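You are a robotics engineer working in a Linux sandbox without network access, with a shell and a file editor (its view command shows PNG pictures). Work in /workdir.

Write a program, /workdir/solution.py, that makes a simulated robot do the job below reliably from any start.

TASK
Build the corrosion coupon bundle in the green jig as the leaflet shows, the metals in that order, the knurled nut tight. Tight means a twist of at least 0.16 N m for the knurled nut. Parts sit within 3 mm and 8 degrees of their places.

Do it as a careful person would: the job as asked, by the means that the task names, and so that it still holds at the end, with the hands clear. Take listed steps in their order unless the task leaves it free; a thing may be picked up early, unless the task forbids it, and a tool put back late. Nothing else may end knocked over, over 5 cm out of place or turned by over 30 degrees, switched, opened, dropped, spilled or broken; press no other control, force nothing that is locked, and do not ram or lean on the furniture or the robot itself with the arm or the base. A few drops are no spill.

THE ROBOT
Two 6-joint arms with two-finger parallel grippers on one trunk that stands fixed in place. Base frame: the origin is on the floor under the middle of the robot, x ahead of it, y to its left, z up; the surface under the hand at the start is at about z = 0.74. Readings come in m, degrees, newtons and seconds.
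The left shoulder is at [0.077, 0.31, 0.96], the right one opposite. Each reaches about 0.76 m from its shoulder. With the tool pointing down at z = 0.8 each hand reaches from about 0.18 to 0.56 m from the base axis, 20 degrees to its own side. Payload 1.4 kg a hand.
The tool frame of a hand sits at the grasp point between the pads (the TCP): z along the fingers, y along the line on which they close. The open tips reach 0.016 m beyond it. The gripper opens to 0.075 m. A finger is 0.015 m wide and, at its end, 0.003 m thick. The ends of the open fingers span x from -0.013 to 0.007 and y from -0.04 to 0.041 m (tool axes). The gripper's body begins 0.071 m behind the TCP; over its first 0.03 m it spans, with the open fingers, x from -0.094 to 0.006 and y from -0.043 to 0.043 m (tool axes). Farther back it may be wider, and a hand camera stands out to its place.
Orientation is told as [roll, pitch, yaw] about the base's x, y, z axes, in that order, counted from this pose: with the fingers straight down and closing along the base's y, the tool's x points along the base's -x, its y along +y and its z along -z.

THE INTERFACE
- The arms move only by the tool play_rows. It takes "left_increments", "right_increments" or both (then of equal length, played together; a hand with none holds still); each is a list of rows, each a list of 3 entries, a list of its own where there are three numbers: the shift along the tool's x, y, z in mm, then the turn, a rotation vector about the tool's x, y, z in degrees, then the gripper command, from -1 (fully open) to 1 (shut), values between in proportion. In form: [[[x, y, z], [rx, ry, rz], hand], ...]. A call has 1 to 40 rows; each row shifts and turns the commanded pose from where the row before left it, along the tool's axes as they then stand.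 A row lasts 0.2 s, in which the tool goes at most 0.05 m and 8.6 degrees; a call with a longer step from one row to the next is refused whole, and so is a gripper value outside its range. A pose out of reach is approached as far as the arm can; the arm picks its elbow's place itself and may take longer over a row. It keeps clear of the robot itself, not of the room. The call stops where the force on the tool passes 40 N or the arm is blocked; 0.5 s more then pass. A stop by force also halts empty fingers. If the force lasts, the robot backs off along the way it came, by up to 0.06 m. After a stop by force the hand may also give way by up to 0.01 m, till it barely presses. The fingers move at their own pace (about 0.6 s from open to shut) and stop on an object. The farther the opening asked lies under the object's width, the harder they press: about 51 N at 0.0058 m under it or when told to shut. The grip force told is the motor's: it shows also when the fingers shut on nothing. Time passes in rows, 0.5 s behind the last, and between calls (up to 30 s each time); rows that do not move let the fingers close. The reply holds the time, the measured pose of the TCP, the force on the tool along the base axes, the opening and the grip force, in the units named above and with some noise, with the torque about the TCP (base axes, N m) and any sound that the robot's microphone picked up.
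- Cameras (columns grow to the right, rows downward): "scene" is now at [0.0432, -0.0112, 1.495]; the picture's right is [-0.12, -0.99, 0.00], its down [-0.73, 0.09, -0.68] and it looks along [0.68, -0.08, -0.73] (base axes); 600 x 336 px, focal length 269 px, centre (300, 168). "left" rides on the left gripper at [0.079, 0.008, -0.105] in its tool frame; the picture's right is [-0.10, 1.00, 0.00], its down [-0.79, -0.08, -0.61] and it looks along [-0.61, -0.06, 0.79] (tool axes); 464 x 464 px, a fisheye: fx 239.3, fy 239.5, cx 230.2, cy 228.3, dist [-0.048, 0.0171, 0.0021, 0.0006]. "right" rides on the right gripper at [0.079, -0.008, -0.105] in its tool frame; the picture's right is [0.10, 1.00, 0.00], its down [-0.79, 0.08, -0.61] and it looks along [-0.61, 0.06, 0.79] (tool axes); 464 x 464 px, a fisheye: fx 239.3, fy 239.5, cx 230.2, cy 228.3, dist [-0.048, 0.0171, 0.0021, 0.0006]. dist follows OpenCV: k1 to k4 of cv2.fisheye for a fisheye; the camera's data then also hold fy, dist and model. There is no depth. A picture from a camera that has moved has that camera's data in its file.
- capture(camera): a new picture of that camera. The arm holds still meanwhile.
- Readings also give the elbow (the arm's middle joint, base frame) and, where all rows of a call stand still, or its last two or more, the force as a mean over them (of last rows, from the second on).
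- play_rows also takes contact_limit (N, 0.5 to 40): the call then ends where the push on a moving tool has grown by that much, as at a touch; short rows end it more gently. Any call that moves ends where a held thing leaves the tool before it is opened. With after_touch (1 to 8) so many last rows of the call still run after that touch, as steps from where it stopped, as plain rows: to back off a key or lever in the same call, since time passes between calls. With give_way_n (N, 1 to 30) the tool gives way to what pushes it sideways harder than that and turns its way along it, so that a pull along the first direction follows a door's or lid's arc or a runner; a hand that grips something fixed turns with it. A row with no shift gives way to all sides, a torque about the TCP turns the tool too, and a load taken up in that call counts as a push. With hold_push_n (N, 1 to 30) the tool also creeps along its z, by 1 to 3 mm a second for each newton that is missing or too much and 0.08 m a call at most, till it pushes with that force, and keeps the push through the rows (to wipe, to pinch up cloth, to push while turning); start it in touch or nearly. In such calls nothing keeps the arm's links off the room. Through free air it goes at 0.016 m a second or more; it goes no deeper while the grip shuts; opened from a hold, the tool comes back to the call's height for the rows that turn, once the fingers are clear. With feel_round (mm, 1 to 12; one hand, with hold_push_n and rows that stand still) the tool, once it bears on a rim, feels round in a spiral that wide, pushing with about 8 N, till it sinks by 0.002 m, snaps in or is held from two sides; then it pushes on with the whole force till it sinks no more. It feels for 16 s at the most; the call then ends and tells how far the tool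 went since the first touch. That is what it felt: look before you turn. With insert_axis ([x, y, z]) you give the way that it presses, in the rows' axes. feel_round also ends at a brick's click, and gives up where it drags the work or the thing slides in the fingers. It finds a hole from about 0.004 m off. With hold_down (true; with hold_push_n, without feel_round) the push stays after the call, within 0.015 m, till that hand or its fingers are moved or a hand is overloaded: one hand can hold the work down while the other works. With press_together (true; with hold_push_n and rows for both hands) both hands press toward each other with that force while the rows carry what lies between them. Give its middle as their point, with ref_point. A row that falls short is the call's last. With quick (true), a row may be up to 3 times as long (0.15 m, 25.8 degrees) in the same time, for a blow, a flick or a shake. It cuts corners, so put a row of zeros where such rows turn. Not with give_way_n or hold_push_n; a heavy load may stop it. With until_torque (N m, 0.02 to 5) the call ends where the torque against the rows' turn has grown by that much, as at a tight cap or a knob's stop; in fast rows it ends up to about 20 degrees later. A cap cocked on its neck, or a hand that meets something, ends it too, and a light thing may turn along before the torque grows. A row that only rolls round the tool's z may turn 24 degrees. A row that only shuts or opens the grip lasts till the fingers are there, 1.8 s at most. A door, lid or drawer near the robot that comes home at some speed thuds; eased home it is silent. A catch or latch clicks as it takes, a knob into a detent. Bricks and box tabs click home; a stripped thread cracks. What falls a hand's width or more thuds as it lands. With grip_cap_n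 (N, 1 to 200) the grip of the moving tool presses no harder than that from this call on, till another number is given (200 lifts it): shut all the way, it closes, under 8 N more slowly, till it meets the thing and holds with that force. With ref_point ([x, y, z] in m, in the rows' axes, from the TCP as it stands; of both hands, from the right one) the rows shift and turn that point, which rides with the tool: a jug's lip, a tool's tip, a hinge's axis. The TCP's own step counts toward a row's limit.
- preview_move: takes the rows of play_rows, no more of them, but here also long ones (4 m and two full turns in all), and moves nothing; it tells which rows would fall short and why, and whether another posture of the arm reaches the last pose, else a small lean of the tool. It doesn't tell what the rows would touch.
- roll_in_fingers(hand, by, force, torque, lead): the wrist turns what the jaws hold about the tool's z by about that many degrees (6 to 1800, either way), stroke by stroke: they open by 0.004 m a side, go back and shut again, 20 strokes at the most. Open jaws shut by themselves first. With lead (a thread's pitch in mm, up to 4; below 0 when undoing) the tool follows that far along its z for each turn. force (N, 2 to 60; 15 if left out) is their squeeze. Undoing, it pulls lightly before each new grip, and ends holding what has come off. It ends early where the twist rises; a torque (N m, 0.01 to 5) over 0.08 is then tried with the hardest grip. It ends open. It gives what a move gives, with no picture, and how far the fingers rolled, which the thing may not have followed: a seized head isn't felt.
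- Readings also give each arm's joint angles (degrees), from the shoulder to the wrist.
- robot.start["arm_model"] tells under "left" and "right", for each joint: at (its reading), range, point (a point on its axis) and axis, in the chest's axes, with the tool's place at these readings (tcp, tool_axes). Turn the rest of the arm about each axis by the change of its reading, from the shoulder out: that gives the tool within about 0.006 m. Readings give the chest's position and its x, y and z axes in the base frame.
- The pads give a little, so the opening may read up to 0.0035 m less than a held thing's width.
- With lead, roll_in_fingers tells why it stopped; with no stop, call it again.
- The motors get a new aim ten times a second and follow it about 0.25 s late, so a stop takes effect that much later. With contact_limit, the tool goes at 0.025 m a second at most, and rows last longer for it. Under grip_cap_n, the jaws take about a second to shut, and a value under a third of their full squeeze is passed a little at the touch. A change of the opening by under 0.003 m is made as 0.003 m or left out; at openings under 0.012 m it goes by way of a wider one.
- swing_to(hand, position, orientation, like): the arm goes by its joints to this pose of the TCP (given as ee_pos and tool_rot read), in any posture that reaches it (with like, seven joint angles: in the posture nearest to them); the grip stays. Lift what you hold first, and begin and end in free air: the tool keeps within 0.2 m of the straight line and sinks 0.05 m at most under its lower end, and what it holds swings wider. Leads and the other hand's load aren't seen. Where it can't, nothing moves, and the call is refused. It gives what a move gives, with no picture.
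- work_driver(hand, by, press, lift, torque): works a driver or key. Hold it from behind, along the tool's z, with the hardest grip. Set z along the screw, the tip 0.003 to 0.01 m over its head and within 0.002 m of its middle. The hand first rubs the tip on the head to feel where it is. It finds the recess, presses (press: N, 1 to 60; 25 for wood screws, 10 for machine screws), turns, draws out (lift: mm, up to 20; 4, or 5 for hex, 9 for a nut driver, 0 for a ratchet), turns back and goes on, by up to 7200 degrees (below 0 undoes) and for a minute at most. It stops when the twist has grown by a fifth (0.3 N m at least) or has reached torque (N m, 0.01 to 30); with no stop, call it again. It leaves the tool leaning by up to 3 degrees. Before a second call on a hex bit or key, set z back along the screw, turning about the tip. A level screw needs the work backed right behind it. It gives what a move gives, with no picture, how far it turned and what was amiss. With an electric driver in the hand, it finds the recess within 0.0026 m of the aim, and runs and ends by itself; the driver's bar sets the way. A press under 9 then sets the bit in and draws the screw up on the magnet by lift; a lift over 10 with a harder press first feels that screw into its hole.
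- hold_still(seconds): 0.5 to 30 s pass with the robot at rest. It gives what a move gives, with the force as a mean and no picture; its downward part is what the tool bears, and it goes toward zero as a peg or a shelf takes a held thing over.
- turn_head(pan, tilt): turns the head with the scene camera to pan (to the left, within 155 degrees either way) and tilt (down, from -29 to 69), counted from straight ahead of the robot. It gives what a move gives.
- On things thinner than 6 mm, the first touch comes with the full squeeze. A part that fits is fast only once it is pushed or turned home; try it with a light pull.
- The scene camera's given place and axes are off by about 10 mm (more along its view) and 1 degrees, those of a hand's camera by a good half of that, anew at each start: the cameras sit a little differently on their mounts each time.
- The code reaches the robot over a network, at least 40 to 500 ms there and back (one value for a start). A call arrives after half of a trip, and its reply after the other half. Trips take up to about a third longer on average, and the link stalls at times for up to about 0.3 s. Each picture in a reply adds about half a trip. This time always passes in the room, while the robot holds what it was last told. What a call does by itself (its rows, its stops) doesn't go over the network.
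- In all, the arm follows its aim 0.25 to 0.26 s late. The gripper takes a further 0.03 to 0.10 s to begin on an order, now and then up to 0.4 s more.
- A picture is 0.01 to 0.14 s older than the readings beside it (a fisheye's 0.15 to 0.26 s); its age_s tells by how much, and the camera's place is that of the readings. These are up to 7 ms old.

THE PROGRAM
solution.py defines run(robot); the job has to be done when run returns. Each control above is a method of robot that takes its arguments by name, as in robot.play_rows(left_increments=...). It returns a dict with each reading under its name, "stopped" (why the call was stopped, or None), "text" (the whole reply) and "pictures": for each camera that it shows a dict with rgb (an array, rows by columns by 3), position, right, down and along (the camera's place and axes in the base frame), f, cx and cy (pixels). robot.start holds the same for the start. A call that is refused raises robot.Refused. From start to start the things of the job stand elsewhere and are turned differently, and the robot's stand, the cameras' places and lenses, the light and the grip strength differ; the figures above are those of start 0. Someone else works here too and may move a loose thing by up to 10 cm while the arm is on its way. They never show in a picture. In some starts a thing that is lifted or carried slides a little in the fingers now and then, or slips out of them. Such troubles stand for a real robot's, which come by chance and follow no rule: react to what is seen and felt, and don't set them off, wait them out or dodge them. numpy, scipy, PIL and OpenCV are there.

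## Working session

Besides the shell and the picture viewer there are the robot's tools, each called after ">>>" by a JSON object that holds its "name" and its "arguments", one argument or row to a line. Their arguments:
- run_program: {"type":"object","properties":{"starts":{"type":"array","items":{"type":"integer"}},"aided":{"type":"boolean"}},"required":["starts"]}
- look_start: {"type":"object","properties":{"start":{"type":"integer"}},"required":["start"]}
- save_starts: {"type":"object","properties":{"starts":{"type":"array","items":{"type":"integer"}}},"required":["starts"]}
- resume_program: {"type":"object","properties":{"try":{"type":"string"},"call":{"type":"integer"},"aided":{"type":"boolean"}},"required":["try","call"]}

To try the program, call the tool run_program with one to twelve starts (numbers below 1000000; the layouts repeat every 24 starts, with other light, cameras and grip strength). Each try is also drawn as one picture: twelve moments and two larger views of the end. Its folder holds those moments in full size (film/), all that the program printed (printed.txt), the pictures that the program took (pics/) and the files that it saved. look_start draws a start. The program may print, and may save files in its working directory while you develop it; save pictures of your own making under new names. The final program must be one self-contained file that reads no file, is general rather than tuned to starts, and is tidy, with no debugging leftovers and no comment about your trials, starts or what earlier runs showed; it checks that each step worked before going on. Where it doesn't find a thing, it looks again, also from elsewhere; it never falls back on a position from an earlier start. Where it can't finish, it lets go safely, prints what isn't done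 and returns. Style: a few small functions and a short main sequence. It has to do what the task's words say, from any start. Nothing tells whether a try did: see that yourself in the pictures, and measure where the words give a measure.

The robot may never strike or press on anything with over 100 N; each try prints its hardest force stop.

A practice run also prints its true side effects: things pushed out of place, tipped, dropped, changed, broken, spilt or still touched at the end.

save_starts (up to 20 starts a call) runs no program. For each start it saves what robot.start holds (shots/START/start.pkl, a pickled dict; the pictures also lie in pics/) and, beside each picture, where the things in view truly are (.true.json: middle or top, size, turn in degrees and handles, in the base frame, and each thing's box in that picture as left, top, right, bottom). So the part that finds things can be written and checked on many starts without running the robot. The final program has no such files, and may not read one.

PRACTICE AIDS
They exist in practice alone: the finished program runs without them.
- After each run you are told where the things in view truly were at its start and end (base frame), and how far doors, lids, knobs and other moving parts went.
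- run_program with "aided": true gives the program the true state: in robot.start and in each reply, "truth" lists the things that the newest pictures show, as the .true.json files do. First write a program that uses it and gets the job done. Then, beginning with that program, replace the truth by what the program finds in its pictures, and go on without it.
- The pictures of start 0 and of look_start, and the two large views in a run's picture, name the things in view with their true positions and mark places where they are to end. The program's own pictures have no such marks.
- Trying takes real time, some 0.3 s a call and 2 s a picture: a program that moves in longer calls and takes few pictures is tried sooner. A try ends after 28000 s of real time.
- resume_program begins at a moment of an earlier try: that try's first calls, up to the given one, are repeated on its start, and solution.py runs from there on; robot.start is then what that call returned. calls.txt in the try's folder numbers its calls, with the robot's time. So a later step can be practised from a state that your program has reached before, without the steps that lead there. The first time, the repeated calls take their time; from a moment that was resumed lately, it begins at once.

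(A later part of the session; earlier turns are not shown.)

```bash
cd /workdir && ls && wc -l src/*.py && cat src/p1_geometry.py src/p2_kit.py
```

```text
__pycache__
ba.pkl
ba.py
build.py
cam.py
e1.py
e2.py
e3.py
ecommon.py
ex.py
fing.py
fing2.py
kin.py
lag.pkl
lagdata.py
leaf.py
lib.py
mk.py
mkres.py
mont.py
n1.py
n2.py
n3.py
n4.py
ncommon.py
nonut.py
pics
reach.py
runs
shots
show.py
solution.py
src
src_v1
start0
t1.py
t10.py
t11.py
t12.py
t2.py
t3.py
t4.py
t5.py
t6.py
t7.py
t8.py
t9.py
tr.py
und.py
v
zoom.py
  101 src/dev.py
  280 src/p1_geometry.py
   90 src/p2_kit.py
  326 src/p3_arm.py
  123 src/p4_parts.py
  327 src/p5_task.py
  164 src/p6_nut.py
 1411 total
import cv2
import numpy as np
from scipy.linalg import block_diag
from scipy.ndimage import gaussian_filter1d
from scipy.spatial.transform import Rotation

MM = 1e-3
DEG = np.pi / 180
TABLE_Z = 0.74
UP = np.array([0.0, 0.0, 1.0])


class Trouble(Exception):
    """A step that cannot be finished."""


class Mislaid(Trouble):
    """A part is not where it was thought to be."""


# ---------------------------------------------------------------- geometry

def pose(R=None, p=(0, 0, 0)):
    T = np.eye(4)
    if R is not None:
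        T[:3, :3] = R
    T[:3, 3] = p
    return T


def turn(vector):
    return cv2.Rodrigues(np.asarray(vector, float))[0]


def turn_of(R):
    return Rotation.from_matrix(R).as_rotvec()


def inv(T):
    return pose(T[:3, :3].T, -T[:3, :3].T @ T[:3, 3])


def apply(T, points):
    return np.asarray(points, float) @ T[:3, :3].T + T[:3, 3]


def shifted(T, by):
    return pose(T[:3, :3], T[:3, 3] + by)


def nudged(T, x):
    """T shifted by x[:3] and turned about its own origin by x[3:6]."""
    return pose(turn(x[3:6]) @ T[:3, :3], T[:3, 3] + x[:3])


def gap(A, B):
    """The nudge that takes pose B to pose A."""
    return np.r_[A[:3, 3] - B[:3, 3], turn_of(A[:3, :3] @ B[:3, :3].T)]


def unit(v):
    return v / (np.linalg.norm(v, axis=-1, keepdims=True) + 1e-12)


def heading(angle):
    return np.array([np.cos(angle), np.sin(angle), 0.0])


def yaw_of(P):
    return np.arctan2(P[1, 0], P[0, 0])


def upright(place, yaw=0.0):
    return pose(turn(UP * yaw), place)


def wrap(angle, period=2 * np.pi):
    return (angle + period / 2) % period - period / 2


def tool_axes(yaw, lean, roll=0.0):
    """Fingers leaning from straight down towards the heading yaw."""
    return turn(UP * yaw) @ turn([0, -lean, 0]) @ turn(UP * roll) @ np.diag([-1.0, 1.0, -1.0])


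# ---------------------------------------------------------------- pictures

class View:
    """A picture, its lens and the pose T of its camera."""

    def __init__(self, picture):
        self.rgb = np.asarray(picture["rgb"], np.float32)
        axes = np.array([picture["right"], picture["down"], picture["along"]], float).T
        self.T = pose(Rotation.from_matrix(axes).as_matrix(), picture["position"])
        self.f = np.array([picture["f"], picture.get("fy", picture["f"])])
        self.c = np.array([picture["cx"], picture["cy"]])
        self.k = picture.get("dist")
        self.free = np.ones(self.rgb.shape[:2], np.uint8)
        if self.k is not None:
            v, u = np.indices(self.free.shape)
            self.free[np.hypot(u - self.c[0], v - self.c[1]) > 1.04 * self.f[0]] = 0
        self.free[:3] = self.free[-3:] = self.free[:, :3] = self.free[:, -3:] = 0

    def stretch(self, angle):
        a, k = angle * angle, self.k
        return 1 + a * (k[0] + a * (k[1] + a * (k[2] + a * k[3])))

    def lens(self, X):
        if self.k is None:
            return X[..., :2] / np.maximum(X[..., 2:], 1e-3) * self.f + self.c
        r = np.hypot(X[..., 0], X[..., 1]) + 1e-12
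        angle = np.minimum(np.arctan2(r, X[..., 2]), 1.6)
        return X[..., :2] * (angle * self.stretch(angle) / r)[..., None] * self.f + self.c

    def pixels(self, points, T=None):
        return self.lens(apply(inv(self.T if T is None else T), points))

    def rays(self, uv):
        m = (np.asarray(uv, float) - self.c) / self.f
        depth = np.ones(m.shape[:-1] + (1,))
        if self.k is not None:
            angle = radius = np.linalg.norm(m, axis=-1, keepdims=True) + 1e-12
            for _ in range(6):
                angle = radius / self.stretch(angle)
            m, depth = m * np.sin(angle) / radius, np.cos(angle)
        return unit(np.concatenate([m, depth], -1)) @ self.T[:3, :3].T

    def on_level(self, uv, z):
        rays = self.rays(uv)
        return self.T[:3, 3] + rays * (z - self.T[2, 3]) / np.minimum(rays[..., 2:], -1e-3)

    def sample(self, uv, image=None, how=cv2.INTER_LINEAR):
        image = self.rgb if image is None else image
        flat = np.asarray(uv, np.float32).reshape(-1, 2)
        padded = np.resize(flat, (len(flat) // 512 + 1, 512, 2))
        values = cv2.remap(image, padded, None, how).reshape((-1,) + image.shape[2:])
        return values[:len(flat)].reshape(np.shape(uv)[:-1] + image.shape[2:])

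    def shows(self, uv):
        return self.sample(uv, self.free, cv2.INTER_NEAREST) > 0

    def hide(self, points, margin=3):
        """Leave out of use the part of the picture behind the hull of these points."""
        hull = cv2.convexHull(np.round(self.pixels(points)).astype(np.int32))
        cv2.fillConvexPoly(self.free, hull, 0)
        cv2.polylines(self.free, [hull], True, 0, 2 * margin)


# An outline is an array of edge samples: a point and the edge's direction there.

def line(a, b, n, trim=0.06):
    a, b = np.asarray(a, float), np.asarray(b, float)
    points = a + np.linspace(trim, 1 - trim, n)[:, None] * (b - a)
    return np.stack([points, np.tile(unit(b - a), (n, 1))], 1)


def loop(corners, z, spacing):
    pairs = zip(corners, np.roll(corners, -1, 0))
    return np.vstack([line([*a, z], [*b, z], max(3, int(np.linalg.norm(b - a) / spacing)), 0.12 / max(1, np.linalg.norm(b - a) / 0.025))
                      for a, b in pairs])


def arc(centre, radius, n, middle=0.0, span=2 * np.pi):
    a = middle + span * ((np.arange(n) + 0.5) / n - 0.5)
    out = np.c_[np.cos(a), np.sin(a), 0 * a]
    return np.stack([np.asarray(centre) + radius * out, np.cross(UP, out)], 1)


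def flanks(foot, top, radius, eye, n):
    """The two sides of a cylinder as seen from eye."""
    side = radius * unit(np.cross(np.subtract(top, foot), np.subtract(foot, eye)))
    return np.vstack([line(foot - side, top - side, n, 0), line(top + side, foot + side, n, 0)])


def placed(T, outline):
    return np.stack([apply(T, outline[:, 0]), outline[:, 1] @ T[:3, :3].T], 1)


def rectangle(x0, x1, y0, y1):
    return np.array([(x0, y0), (x1, y0), (x1, y1), (x0, y1)], float)


def drawn(view, outline):
    """Pixels of an outline and the normals to it in the picture."""
    uv = view.pixels(outline[:, 0])
    along = unit(view.pixels(outline[:, 0] + 1e-4 * outline[:, 1]) - uv)
    return uv, np.c_[-along[:, 1], along[:, 0]]


def find_edges(view, uv, normals, reach):
    """Per sample: distance along the normal to the best edge, its strength, its step in brightness."""
    steps = np.arange(-reach - 2, reach + 2.01, 0.5)
    along = np.c_[normals[:, 1], -normals[:, 0]]
    spots = uv[:, None] + steps[:, None] * normals[:, None]
    profile = sum(view.sample(spots + k * along[:, None]) for k in (-0.8, 0, 0.8)) / 3
    slope = 2 * gaussian_filter1d(profile, 1.2, axis=1, order=1)
    size = np.linalg.norm(slope, axis=2)
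    peak = np.zeros(size.shape)
    peak[:, 4:-4] = (size[:, 4:-4] >= size[:, 5:-3]) & (size[:, 4:-4] > size[:, 3:-5])
    peak *= size * np.exp(-0.5 * (steps / (0.7 * reach)) ** 2)
    rows, best = np.arange(len(uv)), np.clip(peak.argmax(1), 1, len(steps) - 2)
    a, b, c = (size[rows, best + k] for k in (-1, 0, 1))
    distance = steps[best] + 0.25 * (a - c) / np.minimum(a - 2 * b + c, -1e-6)
    return distance, b * (peak[rows, best] > 0), slope[rows, best].sum(1) / (np.sqrt(3) * b + 1e-6)


def fit_edges(shots, spread, x=None, reaches=(4, 3, 2, 2), faint=4.0):
    """Fit parameters x (prior: 0 +- spread) so that outlines lie on the pictures' edges.

    shots: pairs of a view and a function from x to the outline in the view's frame.
    Returns x, its covariance and the share of the samples that lie on an edge.
    """
    n = len(spread)
    x = np.r_[np.zeros(n) if x is None else x, 0.0]
    spread = np.r_[spread, 0.15]
    for reach in reaches:
        rows, errors, weights = [], [], []
        for view, outline_of in shots:
            uv, normals = drawn(view, outline_of(x[:n]))
            seen = view.shows(uv)
            if not seen.any():
                continue
            uv, normals = uv[seen], normals[seen]
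            distance, strength, step = find_edges(view, uv, normals, reach)
            moves = [((view.pixels(outline_of(x[:n] + d)[seen, 0]) - uv) * normals).sum(1) / 1e-3
                     for d in np.diag(spread[:n]) * 1e-3]
            rows.append(np.array(moves + [step * spread[n]]).T)
            errors.append(distance - step * x[n])
            weights.append(strength ** 2 / (strength ** 2 + (2 * faint) ** 2) * (strength > faint))
        if not rows:
            return x[:n], np.diag(spread[:n] ** 2), 0.0
        J, error, weight = np.vstack(rows), np.concatenate(errors), np.concatenate(weights)
        dx = np.zeros(n + 1)
        for width in reach * np.array([0.6, 0.4, 0.3, 0.2, 0.2]):
            w = weight / (1 + ((error - J @ dx) / width) ** 2) ** 2 / 0.4 ** 2
            H = J.T @ (J * w[:, None]) + np.eye(n + 1)
            dx = np.linalg.solve(H, J.T @ (w * error) - x / spread)
        x = x + dx * spread
    share = np.mean((np.abs(error - J @ dx) < 0.7) & (weight > 0))
    return x[:n], (np.linalg.inv(H) * np.outer(spread, spread))[:n, :n], share


def edge_maps(view, blur):
    """For eight directions of the normal, how much of an edge lies near each pixel."""
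    smooth = cv2.GaussianBlur(view.rgb, (0, 0), 0.8)
    gx, gy = cv2.Sobel(smooth, cv2.CV_32F, 1, 0), cv2.Sobel(smooth, cv2.CV_32F, 0, 1)
    maps = []
    for a in np.arange(8) * np.pi / 8:
        c, s = np.float32(np.cos(a)), np.float32(np.sin(a))
        m = np.linalg.norm(gx * c + gy * s, axis=2) - 1.5 * np.linalg.norm(gy * c - gx * s, axis=2)
        m = np.clip(m / 80, 0, 1) * view.free
        maps.append(cv2.GaussianBlur(m, (0, 0), blur) - cv2.GaussianBlur(m, (0, 0), 4 * blur))
    return np.array(maps)


def search_pose(view, outline, spread, blurs=(4.0, 2.0, 1.0)):
    """The nudge of the camera, within about spread, that best lays an outline on the picture."""
    uv, normals = drawn(view, outline)
    seen = view.shows(uv)
    if seen.sum() < 10:
        return np.zeros(6)
    keep = np.flatnonzero(seen)[::max(1, seen.sum() // 150)]
    points = outline[keep, 0]
    bins = np.round(np.arctan2(normals[keep, 1], normals[keep, 0]) / (np.pi / 8)).astype(int) % 8
    random = np.random.default_rng(0)
    best = np.zeros((1, 6))
    top = np.array(view.free.shape[::-1]) - 1
    for level, blur in enumerate(blurs):
        maps = edge_maps(view, blur)
        for step in range(3):
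            first = level == step == 0
            width = 1.0 if first else 0.35 * 0.72 ** (3 * level + step)
            tries = best[random.integers(len(best), size=3000 if first else 700)]
            tries = np.vstack([best, tries + random.normal(size=tries.shape) * spread * width])
            axes = Rotation.from_rotvec(tries[:, 3:]).as_matrix() @ view.T[:3, :3]
            uv = view.lens((points - (view.T[:3, 3] + tries[:, :3])[:, None]) @ axes)
            uv = np.clip(np.round(uv).astype(int), 0, top)
            score = maps[bins, uv[..., 1], uv[..., 0]].mean(1) * (1 - 0.004 * ((tries / spread) ** 2).sum(1))
            best = tries[np.argsort(-score)[:24 if level == 0 else 8]]
    return best[0]


# ---------------------------------------------------------------- the kit
# Kit frame: the origin is on the table under the jig's pocket, x away from the robot, y to its left.

JIG = rectangle(-40, 40, -55, 55) * MM
JIG_TOP = 20 * MM
RACKS = [rectangle(-45.7, 45.5, 89, 381) * MM, rectangle(-45.7, 45.5, -277, -93) * MM]
RACK_TOP = 14 * MM
PINS = np.array([[-16, -20.7, 0], [16, -20.7, 0]]) * MM
PIN_TOP = 90 * MM
POCKET = np.array([heading(k * np.pi / 3)[:2] for k in range(6)]) * 7.85 * MM
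PLATE = rectangle(-12.7, 12.7, -25.5, 25.5) * MM
COUPON_PEGS = [np.array([6, 119 + 58 * k, 24]) * MM for k in range(5)]
END_PLATE_PEGS = [np.array([6, -185 - 58 * k, 24]) * MM for k in range(2)]
ROD_STAND = np.array([6, -125, 3]) * MM
POCKET_FLOOR = 8 * MM
ROD_TOP = 102 * MM
THREAD_START = 95.5 * MM
NUT_SEAT = 90.5 * MM


def box(corners, top, bottom=0.0):
    return [[*corners.min(0)[:2], bottom], [*corners.max(0)[:2], top]]


class Kit:
    """The fixed jig and racks, the parts that lie about, and those built in so far."""

    def __init__(self):
        self.loose, self.built = [], []
        self.pegs = COUPON_PEGS + END_PLATE_PEGS

    def covers(self, place):
        """Whether this place of the table lies under the jig, a rack or one of their screw tabs."""
        for corners in [JIG] + RACKS:
            x, y = np.abs(place[:2] - corners.mean(0)) - np.ptp(corners, axis=0) / 2
            if max(x, y) < 2 * MM or (x < 20 * MM and abs(place[1] - corners[:, 1].mean()) < 10 * MM):
                return True
        return False

    def clearance(self, points, but=()):
        """The least distance of the points from anything on the table, below 0 if inside."""
        square = rectangle(-1, 1, -1, 1) * MM
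        boxes = [box(JIG, JIG_TOP)] + [box(rack, RACK_TOP) for rack in RACKS]
        boxes += [box(square * [62, 9] + [0, corners[:, 1].mean()], 4 * MM) for corners in [JIG] + RACKS]
        boxes += [box(square * 2.3 + pin[:2], PIN_TOP) for pin in PINS]
        boxes += [box(square * [20, 8] + peg[:2], peg[2] - 4 * MM) for peg in COUPON_PEGS + END_PLATE_PEGS]
        hulls = [apply(part.P, part.hull()) for part in self.loose + self.built if part not in but]
        boxes = np.array(boxes + [box(hull, hull[:, 2].max(), hull[:, 2].min()) for hull in hulls])
        outside = np.maximum(boxes[:, :1] - points, points - boxes[:, 1:])
        return (np.linalg.norm(np.maximum(outside, 0), axis=2) + np.minimum(outside.max(2), 0)).min()

    def outline(self, eye):
        edges = [loop(JIG, JIG_TOP, 4 * MM)] + [loop(rack, RACK_TOP, 7 * MM) for rack in RACKS]
        edges += [flanks(pin + UP * 0.028, pin + UP * 0.084, 2.5 * MM, eye, 10) for pin in PINS]
        edges += [loop(PLATE[:, ::-1] + peg[:2], peg[2] + 3 * MM, 6 * MM) for peg in self.pegs]
        for side in (-1, 1):
            if side * eye[1] > 0.085:
                edges.append(line([-0.04, side * 0.055, 0], [0.04, side * 0.055, 0], 12))
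        outline = np.vstack(edges)
        return outline[np.linalg.norm(outline[:, 0] - eye, axis=1) < max(0.33, 2 * eye[2])]


def green_spots(view):
    """Centres of green patches, the largest first, each with its area in pixels."""
    rgb = cv2.GaussianBlur(view.rgb, (0, 0), 1)
    rgb = rgb / np.median(rgb[rgb.max(2) > 70], axis=0)
    green = (rgb[..., 1] > 1.5 * rgb[..., 0]) & (rgb[..., 1] > 1.12 * rgb[..., 2]) & (rgb[..., 1] > 0.25)
    green = cv2.morphologyEx(green.astype(np.uint8) * view.free, cv2.MORPH_CLOSE, np.ones((3, 3)))
    _, _, stats, centres = cv2.connectedComponentsWithStats(green)
    return [(centres[k], stats[k, 4]) for k in 1 + np.argsort(-stats[1:, 4])]


def kit_in_scene(view, kit):
    """The kit's pose in the frame of the view, or None."""
    def outline_at(x):
        return placed(pose(turn(UP * x[2]), [x[0], x[1], 0]), outline)

    outline = kit.outline(np.array([-0.45, 0, 0.75]))
    maps = edge_maps(view, 1.0).max(0)
    best = (0.3, None)
    for centre, area in green_spots(view)[:3]:
        spot = view.on_level(centre, JIG_TOP)
        tries = [np.array([spot[0] + dx, spot[1], yaw * DEG]) for dx in (-0.004, 0, 0.004, 0.008) for yaw in range(-180, 180)]
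        first = max(tries, key=lambda x: view.sample(view.pixels(outline_at(x)[:, 0]), maps).mean())
        x, _, share = fit_edges([(view, lambda x: outline_at(first + x))], [0.01, 0.01, 0.05], reaches=(3, 2, 2))
        if area > 100 and share > best[0]:
            best = (share, first + x)
    return None if best[1] is None else pose(turn(UP * best[1][2]), [*best[1][:2], 0])
```

```bash
cd /workdir && cat src/p3_arm.py src/p4_parts.py
```

```text
# ---------------------------------------------------------------- the arms

JOINTS = [0, 1, 3, 4, 5, 6]
WIDE = 0.075
CRUISE = 0.15
FRICTION = np.array([0.15, 0.4, 0.6, 0.65, 0.55, 0.6]) * DEG
BACK_OFF = np.array([0.9, 0, 0, 0, 1.6, 2.0]) * DEG
MARGIN = np.array([3, 3, 18, 5, 5, 5]) * DEG
STRAIGHT_ELBOW = 22 * DEG
FINGER = np.array([(7.37, 14.91, -31.4), (7.13, 7.51, -13.27), (6.93, 2.69, 14.34),
                   (6.29, 0.35, 14.58), (-4.85, -0.23, 12.6), (-33.3, 1.1, -18.76)]) * MM


class Chain:
    """The nominal kinematics of one arm; frame takes the base frame to the kit's."""

    def __init__(self, start, side):
        model, chest = start["arm_model"][side], np.array(start["chest position"])
        self.zero = np.radians(model["at"])[JOINTS]
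        self.low, self.high = np.radians(model["range"])[JOINTS].T
        self.low[2] = STRAIGHT_ELBOW
        self.points = np.array(model["point"])[JOINTS] + chest
        self.axes = unit(np.array(model["axis"])[JOINTS])
        self.tool = pose(Rotation.from_matrix(np.array(model["tool_axes"]).T).as_matrix(), model["tcp"] + chest)
        self.frame = pose(None, -TABLE_Z * UP)

    def forward(self, q):
        """The tool's pose and its Jacobian."""
        R, p = self.frame[:3, :3], self.frame[:3, 3]
        axes, points = np.empty((2, 6, 3))
        for k in range(6):
            axes[k], points[k] = R @ self.axes[k], R @ self.points[k] + p
            R = R @ turn(self.axes[k] * (q[k] - self.zero[k]))
            p = points[k] - R @ self.points[k]
        T = pose(R, p) @ self.tool
        return T, np.vstack([np.cross(axes, T[:3, 3] - points).T, axes.T])

    def inverse(self, T, q, margin=MARGIN, turning=0.5):
        """The joints that bring the tool nearest to T, and by how much it then misses."""
        weight = np.repeat([1, turning], 3)
        low, high = self.low + margin, self.high - margin
        q = np.clip(q, low, high)
        for _ in range(40):
            now, J = self.forward(q)
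            miss, J = gap(T, now) * weight, J * weight[:, None]
            pull = J.T @ miss
            J[:, ((q >= high) & (pull > 0)) | ((q <= low) & (pull < 0))] = 0
            step = np.linalg.solve(J.T @ J + 2e-5 * np.eye(6), J.T @ miss)
            if np.abs(step).max() < 3e-5:
                break
            q = np.clip(q + step * min(1, 0.4 / np.abs(step).max()), low, high)
        return q, np.linalg.norm(miss)


class Errors:
    """How far the tool truly is from its reading: a Gaussian process that learns from pictures."""

    def __init__(self):
        self.samples, self.values, self.noises = [], [], []

    @staticmethod
    def features(q, T, J, travel):
        whole = np.eye(6)
        whole[:3, 3:] = np.cross(np.eye(3), T[:3, 3]).T
        steady = np.hstack([J * 2.2 * DEG, whole * [0.015, 0.015, 0.003, 0.003, 0.003, 0.015]])
        smooth = np.hstack([J * 0.5 * DEG, np.diag([1, 1, 1, 3, 3, 3]) * MM])
        return q, travel, steady, smooth, J * 0.2 * DEG

    @staticmethod
    def kernel(these, those):
        a, b = [[np.array(column) for column in zip(*samples)] for samples in (these, those)]
        near = np.exp(-0.5 * ((a[0][:, None] - b[0]) ** 2).sum(2) / 0.8 ** 2)
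        lately = np.exp(-np.abs(a[1][:, None] - b[1]) / 2.0)
        steady, smooth, drift = (np.vstack(x) @ np.vstack(y).T for x, y in zip(a[2:], b[2:]))
        return steady + smooth * np.kron(near, np.ones((6, 6))) + drift * np.kron(lately, np.ones((6, 6)))

    def learn(self, sample, value, noise):
        for kept, new in ((self.samples, sample), (self.values, value), (self.noises, noise)):
            kept.append(new)
            del kept[12:-30]
        self.weights = np.linalg.inv(self.kernel(self.samples, self.samples) + block_diag(*self.noises))
        self.gains = self.weights @ np.concatenate(self.values)

    def mean(self, sample):
        return self.kernel([sample], self.samples) @ self.gains if self.samples else np.zeros(6)

    def spread(self, sample):
        covariance = self.kernel([sample], [sample])
        if self.samples:
            cross = self.kernel([sample], self.samples)
            covariance = covariance - cross @ self.weights @ cross.T
        return np.sqrt(np.abs(np.diag(covariance)))


def finger_outline(opening):
    """The fingers' silhouette as their own camera sees it, in the tool frame."""
    edges = []
    for side in (-1, 1):
        corners = (FINGER + [0, opening / 2, 0]) * [1, side, 1]
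        edges += [line(corners[k], corners[k + 1], n, trim)
                  for k, (n, trim) in enumerate([(10, 0.12), (10, 0.12), (3, 0.35), (4, 0.25), (14, 0.1)])]
    return np.vstack(edges)


def finger_corners(opening):
    """Corners of convex pieces that make up the two fingers, in the tool frame."""
    cuts = [(14.6, -5, 2.7), (-13, -28, 7.5), (-31, -46, 15), (-52, -75, 25), (-71, -94, 25)]
    cuts = np.array([[(7, 0, z), (7, thick, z), (far, 3, z), (far, 0, z)] for z, far, thick in cuts]) * MM
    cuts[..., 1] += opening / 2
    return [np.vstack(cuts[k:k + 2]) * [1, side, 1] for side in (-1, 1) for k in range(4)]


def hand_points(opening):
    """Points on the fingers, the gripper's body and its camera, in the tool frame."""
    blocks = [np.array([(x, y * half, z) for z in zs for x, y in rectangle(*xs, -1, 1)]) * MM
              for xs, half, zs in (((-97, 10), 62, (-69, -110)), ((10, 98), 24, (-95, -135)))]
    points = []
    for corners in finger_corners(opening) + blocks:
        rims = np.vstack(np.linspace(corners.reshape(2, 4, 3), np.roll(corners.reshape(2, 4, 3), 1, 1), 10).swapaxes(1, 2))
        points.append(np.vstack(np.linspace(rims[:, 0], rims[:, 1], 8)))
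    return np.vstack(points)


class Arm:
    """One arm with its camera. Poses are true poses of the tool in the kit frame."""

    def __init__(self, robot, side, kit):
        self.robot, self.side, self.kit = robot, side, kit
        self.sign = 1 if side == "left" else -1
        self.chain, self.errors = Chain(robot.start, side), Errors()
        self.q, self.travel = self.chain.zero, 0.0
        self.read(robot.start)
        self.aim, self.lag = self.q.copy(), None
        self.opening, self.held, self.grip = self.width, None, None
        self.mount = inv(self.reading) @ View(robot.start["pictures"][side]).T
        self.home = np.array([-35, 0, 85, 84, 90, -35]) * DEG

    def read(self, reply):
        self.reply = reply
        axes = Rotation.from_euler("xyz", reply[self.side + "_tool_rot"], degrees=True).as_matrix()
        self.reading = pose(axes @ tool_axes(0, 0), reply[self.side + "_ee_pos"])
        q = np.radians(reply[self.side + "_joint angles"])[JOINTS]
        q = self.chain.inverse(self.chain.frame @ self.reading, q, -MARGIN / 3)[0]
        self.travel += np.abs(q - self.q).max()
        self.q, self.width = q, reply[self.side + "_width"]

    @property
    def push(self):
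        """The upward force on the tool, friction included."""
        return self.reply[self.side + "_contact_force"][2]

    def sample(self, q):
        return self.errors.features(q, *self.chain.forward(q), self.travel)

    def pose_at(self, q):
        return nudged(self.chain.forward(q)[0], self.errors.mean(self.sample(q)))

    @property
    def T(self):
        return self.pose_at(self.q)

    def solve(self, T, q=None, margin=MARGIN, turning=0.5):
        """The joint readings at which the tool is nearest to T, and by how much it then misses."""
        q = self.q if q is None else q
        for _ in range(3):
            q, miss = self.chain.inverse(nudged(T, -self.errors.mean(self.sample(q))), q, margin, turning)
        return q, miss

    def reaches(self, T):
        return self.solve(T, self.home)[1] < 0.5 * MM

    def bearing(self, place):
        """The heading from the shoulder to a place."""
        x, y, _ = place - apply(self.chain.frame, self.chain.points[0])
        return np.arctan2(y, x)

    def over_table(self, x, y, z, yaw, lean):
        """A pose given in the base frame, with y and yaw (degrees) counted to this arm's own side."""
        return self.chain.frame @ pose(tool_axes(self.sign * yaw * DEG, lean * DEG), [x, self.sign * y, TABLE_Z + z])

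    def rows(self, aims, step):
        """Rows that lead the command through these joint positions."""
        rows, q, here = [], self.aim, self.chain.forward(self.aim)[0]
        grip = float(np.clip(1 - 2 * self.opening / WIDE, -1, 1))
        for aim in aims:
            ways = np.array([self.chain.forward(q + s * (aim - q))[1] @ (aim - q) for s in (0, 0.5, 1)])
            n = max(np.linalg.norm(ways[:, :3], axis=1).max() / step, np.linalg.norm(ways[:, 3:], axis=1).max() / (8.3 * DEG))
            for between in np.linspace(q, aim, int(n) + 2)[1:]:
                there = self.chain.forward(between)[0]
                move, here = inv(here) @ there, there
                rows.append((between, [(move[:3, 3] / MM).tolist(), (turn_of(move[:3, :3]) / DEG).tolist(), grip]))
            q = aim
        return rows

    def play(self, aims, step=0.035, rest=0, **options):
        """Command these joint positions in turn; False if the robot broke the move off."""
        aims = [np.clip(aim, self.chain.low + DEG, self.chain.high - DEG) for aim in aims]
        rows = self.rows(aims + (aims or [self.aim])[-1:] * rest, step)
        for first in range(0, len(rows), 40):
            joints, chunk = zip(*rows[first:first + 40])
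            self.read(self.robot.play_rows(**{self.side + "_increments": list(chunk)}, **options))
            broken_off = self.reply["stopped"] or "as far as the arm can" in self.reply["text"]
            self.aim = self.q.copy() if broken_off else joints[-1]
            if broken_off: note("BROKEN OFF", self.reply["stopped"] or self.reply["text"][-400:], self.T[:3, 3] / MM, self.q / DEG)  #DEV
            if self.held and not self.grips(self.held):
                note("LOST", self.held.name, self.width / MM, self.T[:3, 3] / MM)  #DEV
                raise Mislaid(f"the {self.held.name} slipped from the fingers")
            if broken_off:
                return False
        return True

    def grips(self, part):
        return abs(self.width + 1.5 * MM - part.span) < 2.5 * MM

    def set_opening(self, opening, **options):
        self.opening = opening
        self.play([], rest=1, **options)

    def move(self, T, height=CRUISE):
        """Travel to T in free air, with the tool at this height on the way."""
        if not any(self.play(self.way_to(T, height), rest=2) for _ in range(3)):
            raise Trouble(f"the {self.side} arm was stopped on its way")
        self.aim = self.q + np.clip(self.aim - self.q, -1.6 * FRICTION, 1.6 * FRICTION)
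        self.lag = None

    def go_home(self):
        if np.abs(self.q - self.home).max() > 5 * DEG:
            self.move(self.pose_at(self.home))

    def way_to(self, T, height):
        here, goal = self.T, self.solve(T, self.solve(T, self.home)[0], turning=0.05)[0]
        raised = [self.solve(shifted(A, UP * s * max(0, height - A[2, 3])), q, turning=0.05)[0]
                  for A, q in ((here, self.q), (T, goal)) for s in (0.5, 1)]
        way = [raised[0]]
        for q in np.linspace(raised[1], raised[3], 5):
            A = self.pose_at(q)
            way.append(q if A[2, 3] > height - 0.005 else self.solve(shifted(A, UP * (height - A[2, 3])), q, turning=0.05)[0])
        return [q for q in way + [raised[2]] if np.abs(q - self.q).max() > DEG] + [goal]

    def settle(self, T, lift=0.015):
        """Come to T from above, each joint always from the same side, so that its friction lag repeats."""
        q = self.solve(T, margin=MARGIN / 2)[0]
        up = self.solve(shifted(T, UP * lift), q, MARGIN / 2, 0.1)[0] - q
        first = self.lag is None
        if first:
            self.lag = np.where(BACK_OFF > 0, -1, np.clip(up / (2 * DEG), -1, 1)) * FRICTION
        aim = q - self.lag
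        self.play([self.aim + up * (self.T[2, 3] < T[2, 3] + lift / 2), aim + up - BACK_OFF, aim + up - BACK_OFF / 2]
                  + list(np.linspace(aim + up, aim, 6)), 0.012, rest=2)
        self.lag += (self.q - self.aim - self.lag) * (0.9 if first else 0.5)

    def shift(self, by, step=0.005, **options):
        """Move the command along a straight line."""
        T, n = self.T, int(np.linalg.norm(by) / 0.015) + 1
        joints = [self.q]
        for k in range(1, n + 1):
            joints.append(self.solve(shifted(T, np.multiply(by, k / n)), joints[-1], MARGIN / 2)[0])
        return self.play([self.aim + q - self.q for q in joints[1:]], step, **options)

    def touch_down(self, most, free_push):
        """Lower the hand in small steps till something bears it; free_push is what it reads in free air."""
        limit = np.clip(free_push, 1, 3) + 3
        for _ in range(round(most / 0.002)):
            if self.push < limit:
                self.shift(-UP * 0.002, 0.002)
        return self.push >= limit

    def snap(self):
        """A picture from the hand, with the hand itself masked."""
        view = View(self.robot.capture(camera=self.side)["pictures"][self.side])
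        view.T = self.mount
        view.bare = view.free.copy()
        for corners in finger_corners(self.width):
            view.hide(corners)
        view.hide(np.array([(x, y, z) for x, z in ((0.009, -0.065), (0.02, -0.15)) for y in (-0.06, 0, 0.06)]))
        view.T = self.T @ self.mount
        keep(self, view)  #DEV
        return view

    def look(self):
        view = self.snap()
        self.locate(view)
        return view

    def calibrate(self):
        """Find how the camera sits on the hand from pictures of the fingers at two openings."""
        shots = []
        for opening in (0.02, WIDE):
            self.opening = opening
            self.play([], rest=6)
            view = self.snap()
            view.T, view.free = self.mount, view.bare
            shots.append((view, finger_outline(self.width)))
        spread = np.array([4, 4, 4, 7, 7, 7]) * MM
        x = search_pose(view, shots[-1][1], spread)
        x, _, share = fit_edges([(view, lambda x, edges=edges: placed(self.mount @ inv(nudged(self.mount, x)), edges))
                                 for view, edges in shots], spread, x)
        note("mount", round(share, 2), x / MM)  #DEV
        if share > 0.7:
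            self.mount = nudged(self.mount, x)
        return share > 0.7

    def locate(self, view):
        """Set the view's pose by the kit's edges and learn the arm's error from it; False if they don't fit."""
        sample = self.sample(self.q)
        T, spread = self.T, self.errors.spread(sample) + np.array([1, 1, 1, 5, 5, 5]) * MM
        outline = self.kit.outline(view.T[:3, 3])
        if view.shows(view.pixels(outline[:, 0])).sum() < 40:
            return False
        for search in (0, 1, 2):
            view.T = T @ self.mount
            if search or spread[:3].max() > 4 * MM:
                view.T = nudged(view.T, search_pose(view, outline, spread * max(1, search)))
            first = view.T @ inv(self.mount)
            outline = self.kit.outline(view.T[:3, 3])
            x, covariance, share = fit_edges([(view, lambda x: placed(first @ inv(nudged(first, x)), outline))], spread)
            note("locate", search, round(share, 2), gap(nudged(first, x), T) / MM, spread[:3] / MM, np.sqrt(np.diag(covariance))[:3] / MM)  #DEV
            if share > 0.55:
                floor = np.diag(np.array([0.1, 0.1, 0.1, 1, 1, 1]) * MM) ** 2
                self.errors.learn(sample, gap(nudged(first, x), self.chain.forward(self.q)[0]), 4 * covariance + floor)
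                break
        view.T = self.T @ self.mount
        keep(self, view, outline)  #DEV
        return share > 0.55


# ---------------------------------------------------------------- the parts
# A part's frame has its origin in the middle of its underside and z along its hole.

def prism_outline(corners, bottom, top, eye, spacing):
    edges = [loop(corners, top, spacing)]
    for a, b in zip(corners, np.roll(corners, -1, 0)):
        if unit(np.array([b[1] - a[1], a[0] - b[0]])) @ (eye[:2] - a) > 0.3 * np.linalg.norm(eye):
            edges.append(line([*a, bottom], [*b, bottom], int(np.linalg.norm(b - a) / spacing) + 1, 0.15))
    return np.vstack(edges)


class Part:
    """P is where it is. The fingers close across its span, along its y, their tips above its underside and behind its hole."""
    tips, behind = 0.0, 5 * MM

    def __init__(self, place, yaw=0.0, name=None):
        self.P, self.name = upright(place, yaw), name or self.name

    def fit(self, view, P, spread, reaches=(5, 3, 2, 2)):
        """Refine a pose within spread (mm along, mrad about its own axes); also tells how well it then fits."""
        outline = self.outline(apply(inv(P), view.T[:3, 3]))
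        x, _, share = fit_edges([(view, lambda x: placed(P @ nudged(np.eye(4), x), outline))],
                                np.array(spread) * MM, reaches=reaches, faint=2.5)
        note("fit", self.name, round(share, 2), x / MM)  #DEV
        keep(None, view, placed(P @ nudged(np.eye(4), x), outline))  #DEV
        return P @ nudged(np.eye(4), x), share


class Ring(Part):
    def outline(self, eye):
        top, radius, front = UP * self.height, self.span / 2, np.arctan2(eye[1], eye[0])
        return np.vstack([arc(top, radius, 32), arc(top, self.hole / 2, 16), arc(UP * self.collar, radius, 12, front, 2.6)])

    def hull(self):
        return np.vstack([arc(UP * z, self.span / 2, 16)[:, 0] for z in (0, self.height)])


class Spacer(Ring):
    name, span, hole, height, collar = "spacer", 14 * MM, 6.6 * MM, 8 * MM, 0.0


class Nut(Ring):
    name, span, hole, height, collar, behind = "knurled nut", 26 * MM, 6.1 * MM, 13 * MM, 4 * MM, 7.5 * MM


class Plate(Part):
    span, height, tips = 51 * MM, 3 * MM, -2.5 * MM

    def outline(self, eye):
        return np.vstack([prism_outline(PLATE, 0, self.height, eye, 2 * MM), arc(UP * self.height, 3.3 * MM, 14)])

    def hull(self):
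        return np.vstack([np.c_[PLATE, np.full(4, z)] for z in (0, self.height)] + [loop(PLATE, 0, 4 * MM)[:, 0]])


class Rod(Part):
    name, span, height, tips = "tie rod", 6 * MM, 94 * MM, 72 * MM

    def outline(self, eye):
        head = loop(POCKET * 0.955, 12 * MM, 1.2 * MM)
        behind = unit(head[:, 0, :2]) @ unit(eye[:2]) < -0.88
        return np.vstack([head[~behind], flanks(UP * 0.02, UP * 0.09, self.span / 2, eye, 16)])

    def hull(self):
        return np.vstack([arc(UP * z, self.span / 2, 4, np.pi / 4)[:, 0] for z in np.linspace(0, self.height, 20)])


class RodTip(Part):
    """The free end of the rod that stands in the jig; its origin is on the end face."""
    name = "rod tip"

    def outline(self, eye):
        back = np.arctan2(-eye[1], -eye[0])
        return np.vstack([arc([0, 0, 0], 2 * MM, 8, back, 2.4), flanks(-UP * 0.012, -UP * 0.0015, 3 * MM, eye, 8)])


def flattened(view, centre, half, z):
    """The picture laid on the level z, one pixel to the millimetre: colours, where they are known, and the places."""
    steps = np.arange(-half, half + MM / 2, MM)
    places = np.stack(np.broadcast_arrays(centre[0] + steps[:, None], centre[1] + steps, z), -1)
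    uv = view.pixels(places)
    return np.log(view.sample(uv) + 10), view.shows(uv), places


def around(image, radius, n=12):
    """The image as seen radius pixels away in each of n directions."""
    moves = [np.float32([[1, 0, x], [0, 1, y]]) for x, y, _ in arc([0, 0, 0], radius, n)[:, 0]]
    return np.array([cv2.warpAffine(image, move, image.shape[::-1], borderMode=cv2.BORDER_REPLICATE) for move in moves])


def bare_table(colours, known):
    """The wide plain areas of a flattened picture."""
    smooth = cv2.GaussianBlur(colours, (0, 0), 1.0)
    slope = np.hypot(*(np.abs(cv2.Sobel(smooth, cv2.CV_32F, k, 1 - k)).max(2) for k in (0, 1))) / 8
    plain = cv2.erode(((slope < 0.018) & known).astype(np.uint8), np.ones((5, 5)))
    _, labels, stats, _ = cv2.connectedComponentsWithStats(plain, connectivity=4)
    room = cv2.distanceTransform(plain, cv2.DIST_L2, 3)
    return np.isin(labels, [k for k in np.unique(labels[room > 22]) if stats[k, 4] > 3000])


def rings_in(view, ring, kit, centre=None, half=0.28):
    """The spacers, or nuts, that stand on the table in this view."""
    ahead = view.T[:3, 3] + 0.1 * view.T[:3, 2]
    colours, known, places = flattened(view, ahead if centre is None else centre, half, ring.height)
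    light = cv2.GaussianBlur(colours.mean(2), (0, 0), 0.8)
    radius = ring.span / 2 / MM
    rim = around(light, (radius + 3.3) / 2)
    hole = np.sort(rim, 0)[1] - light
    if ring is Nut:
        yellow = cv2.GaussianBlur(colours[..., :2].mean(2) - colours[..., 2], (0, 0), 1.5)
        score = np.minimum(2 * hole, 2 * (around(yellow, radius - 4).min(0) - np.sort(around(yellow, radius + 10), 0)[-3]))
    else:
        score = np.minimum(hole, 4 * (rim.mean(0) - np.median(around(light, radius + 3), 0)))
    table = around(bare_table(colours, known).astype(np.float32), radius + 16, 16).mean(0)
    seen = around(known.astype(np.float32), radius).min(0) > 0.5
    score[~seen | (table < 0.2)] = 0
    peaks = (score == cv2.dilate(score, np.ones((13, 13)))) & (score > 0.12)
    rings = [ring(place * [1, 1, 0]) for place in places[peaks] if not kit.covers(place)]
    for part in rings:
        part.P, part.share = part.fit(view, part.P, (2, 2, 0.5, 1, 1, 1), (2, 2))
    return [part for part in rings if part.share > 0.62]
```

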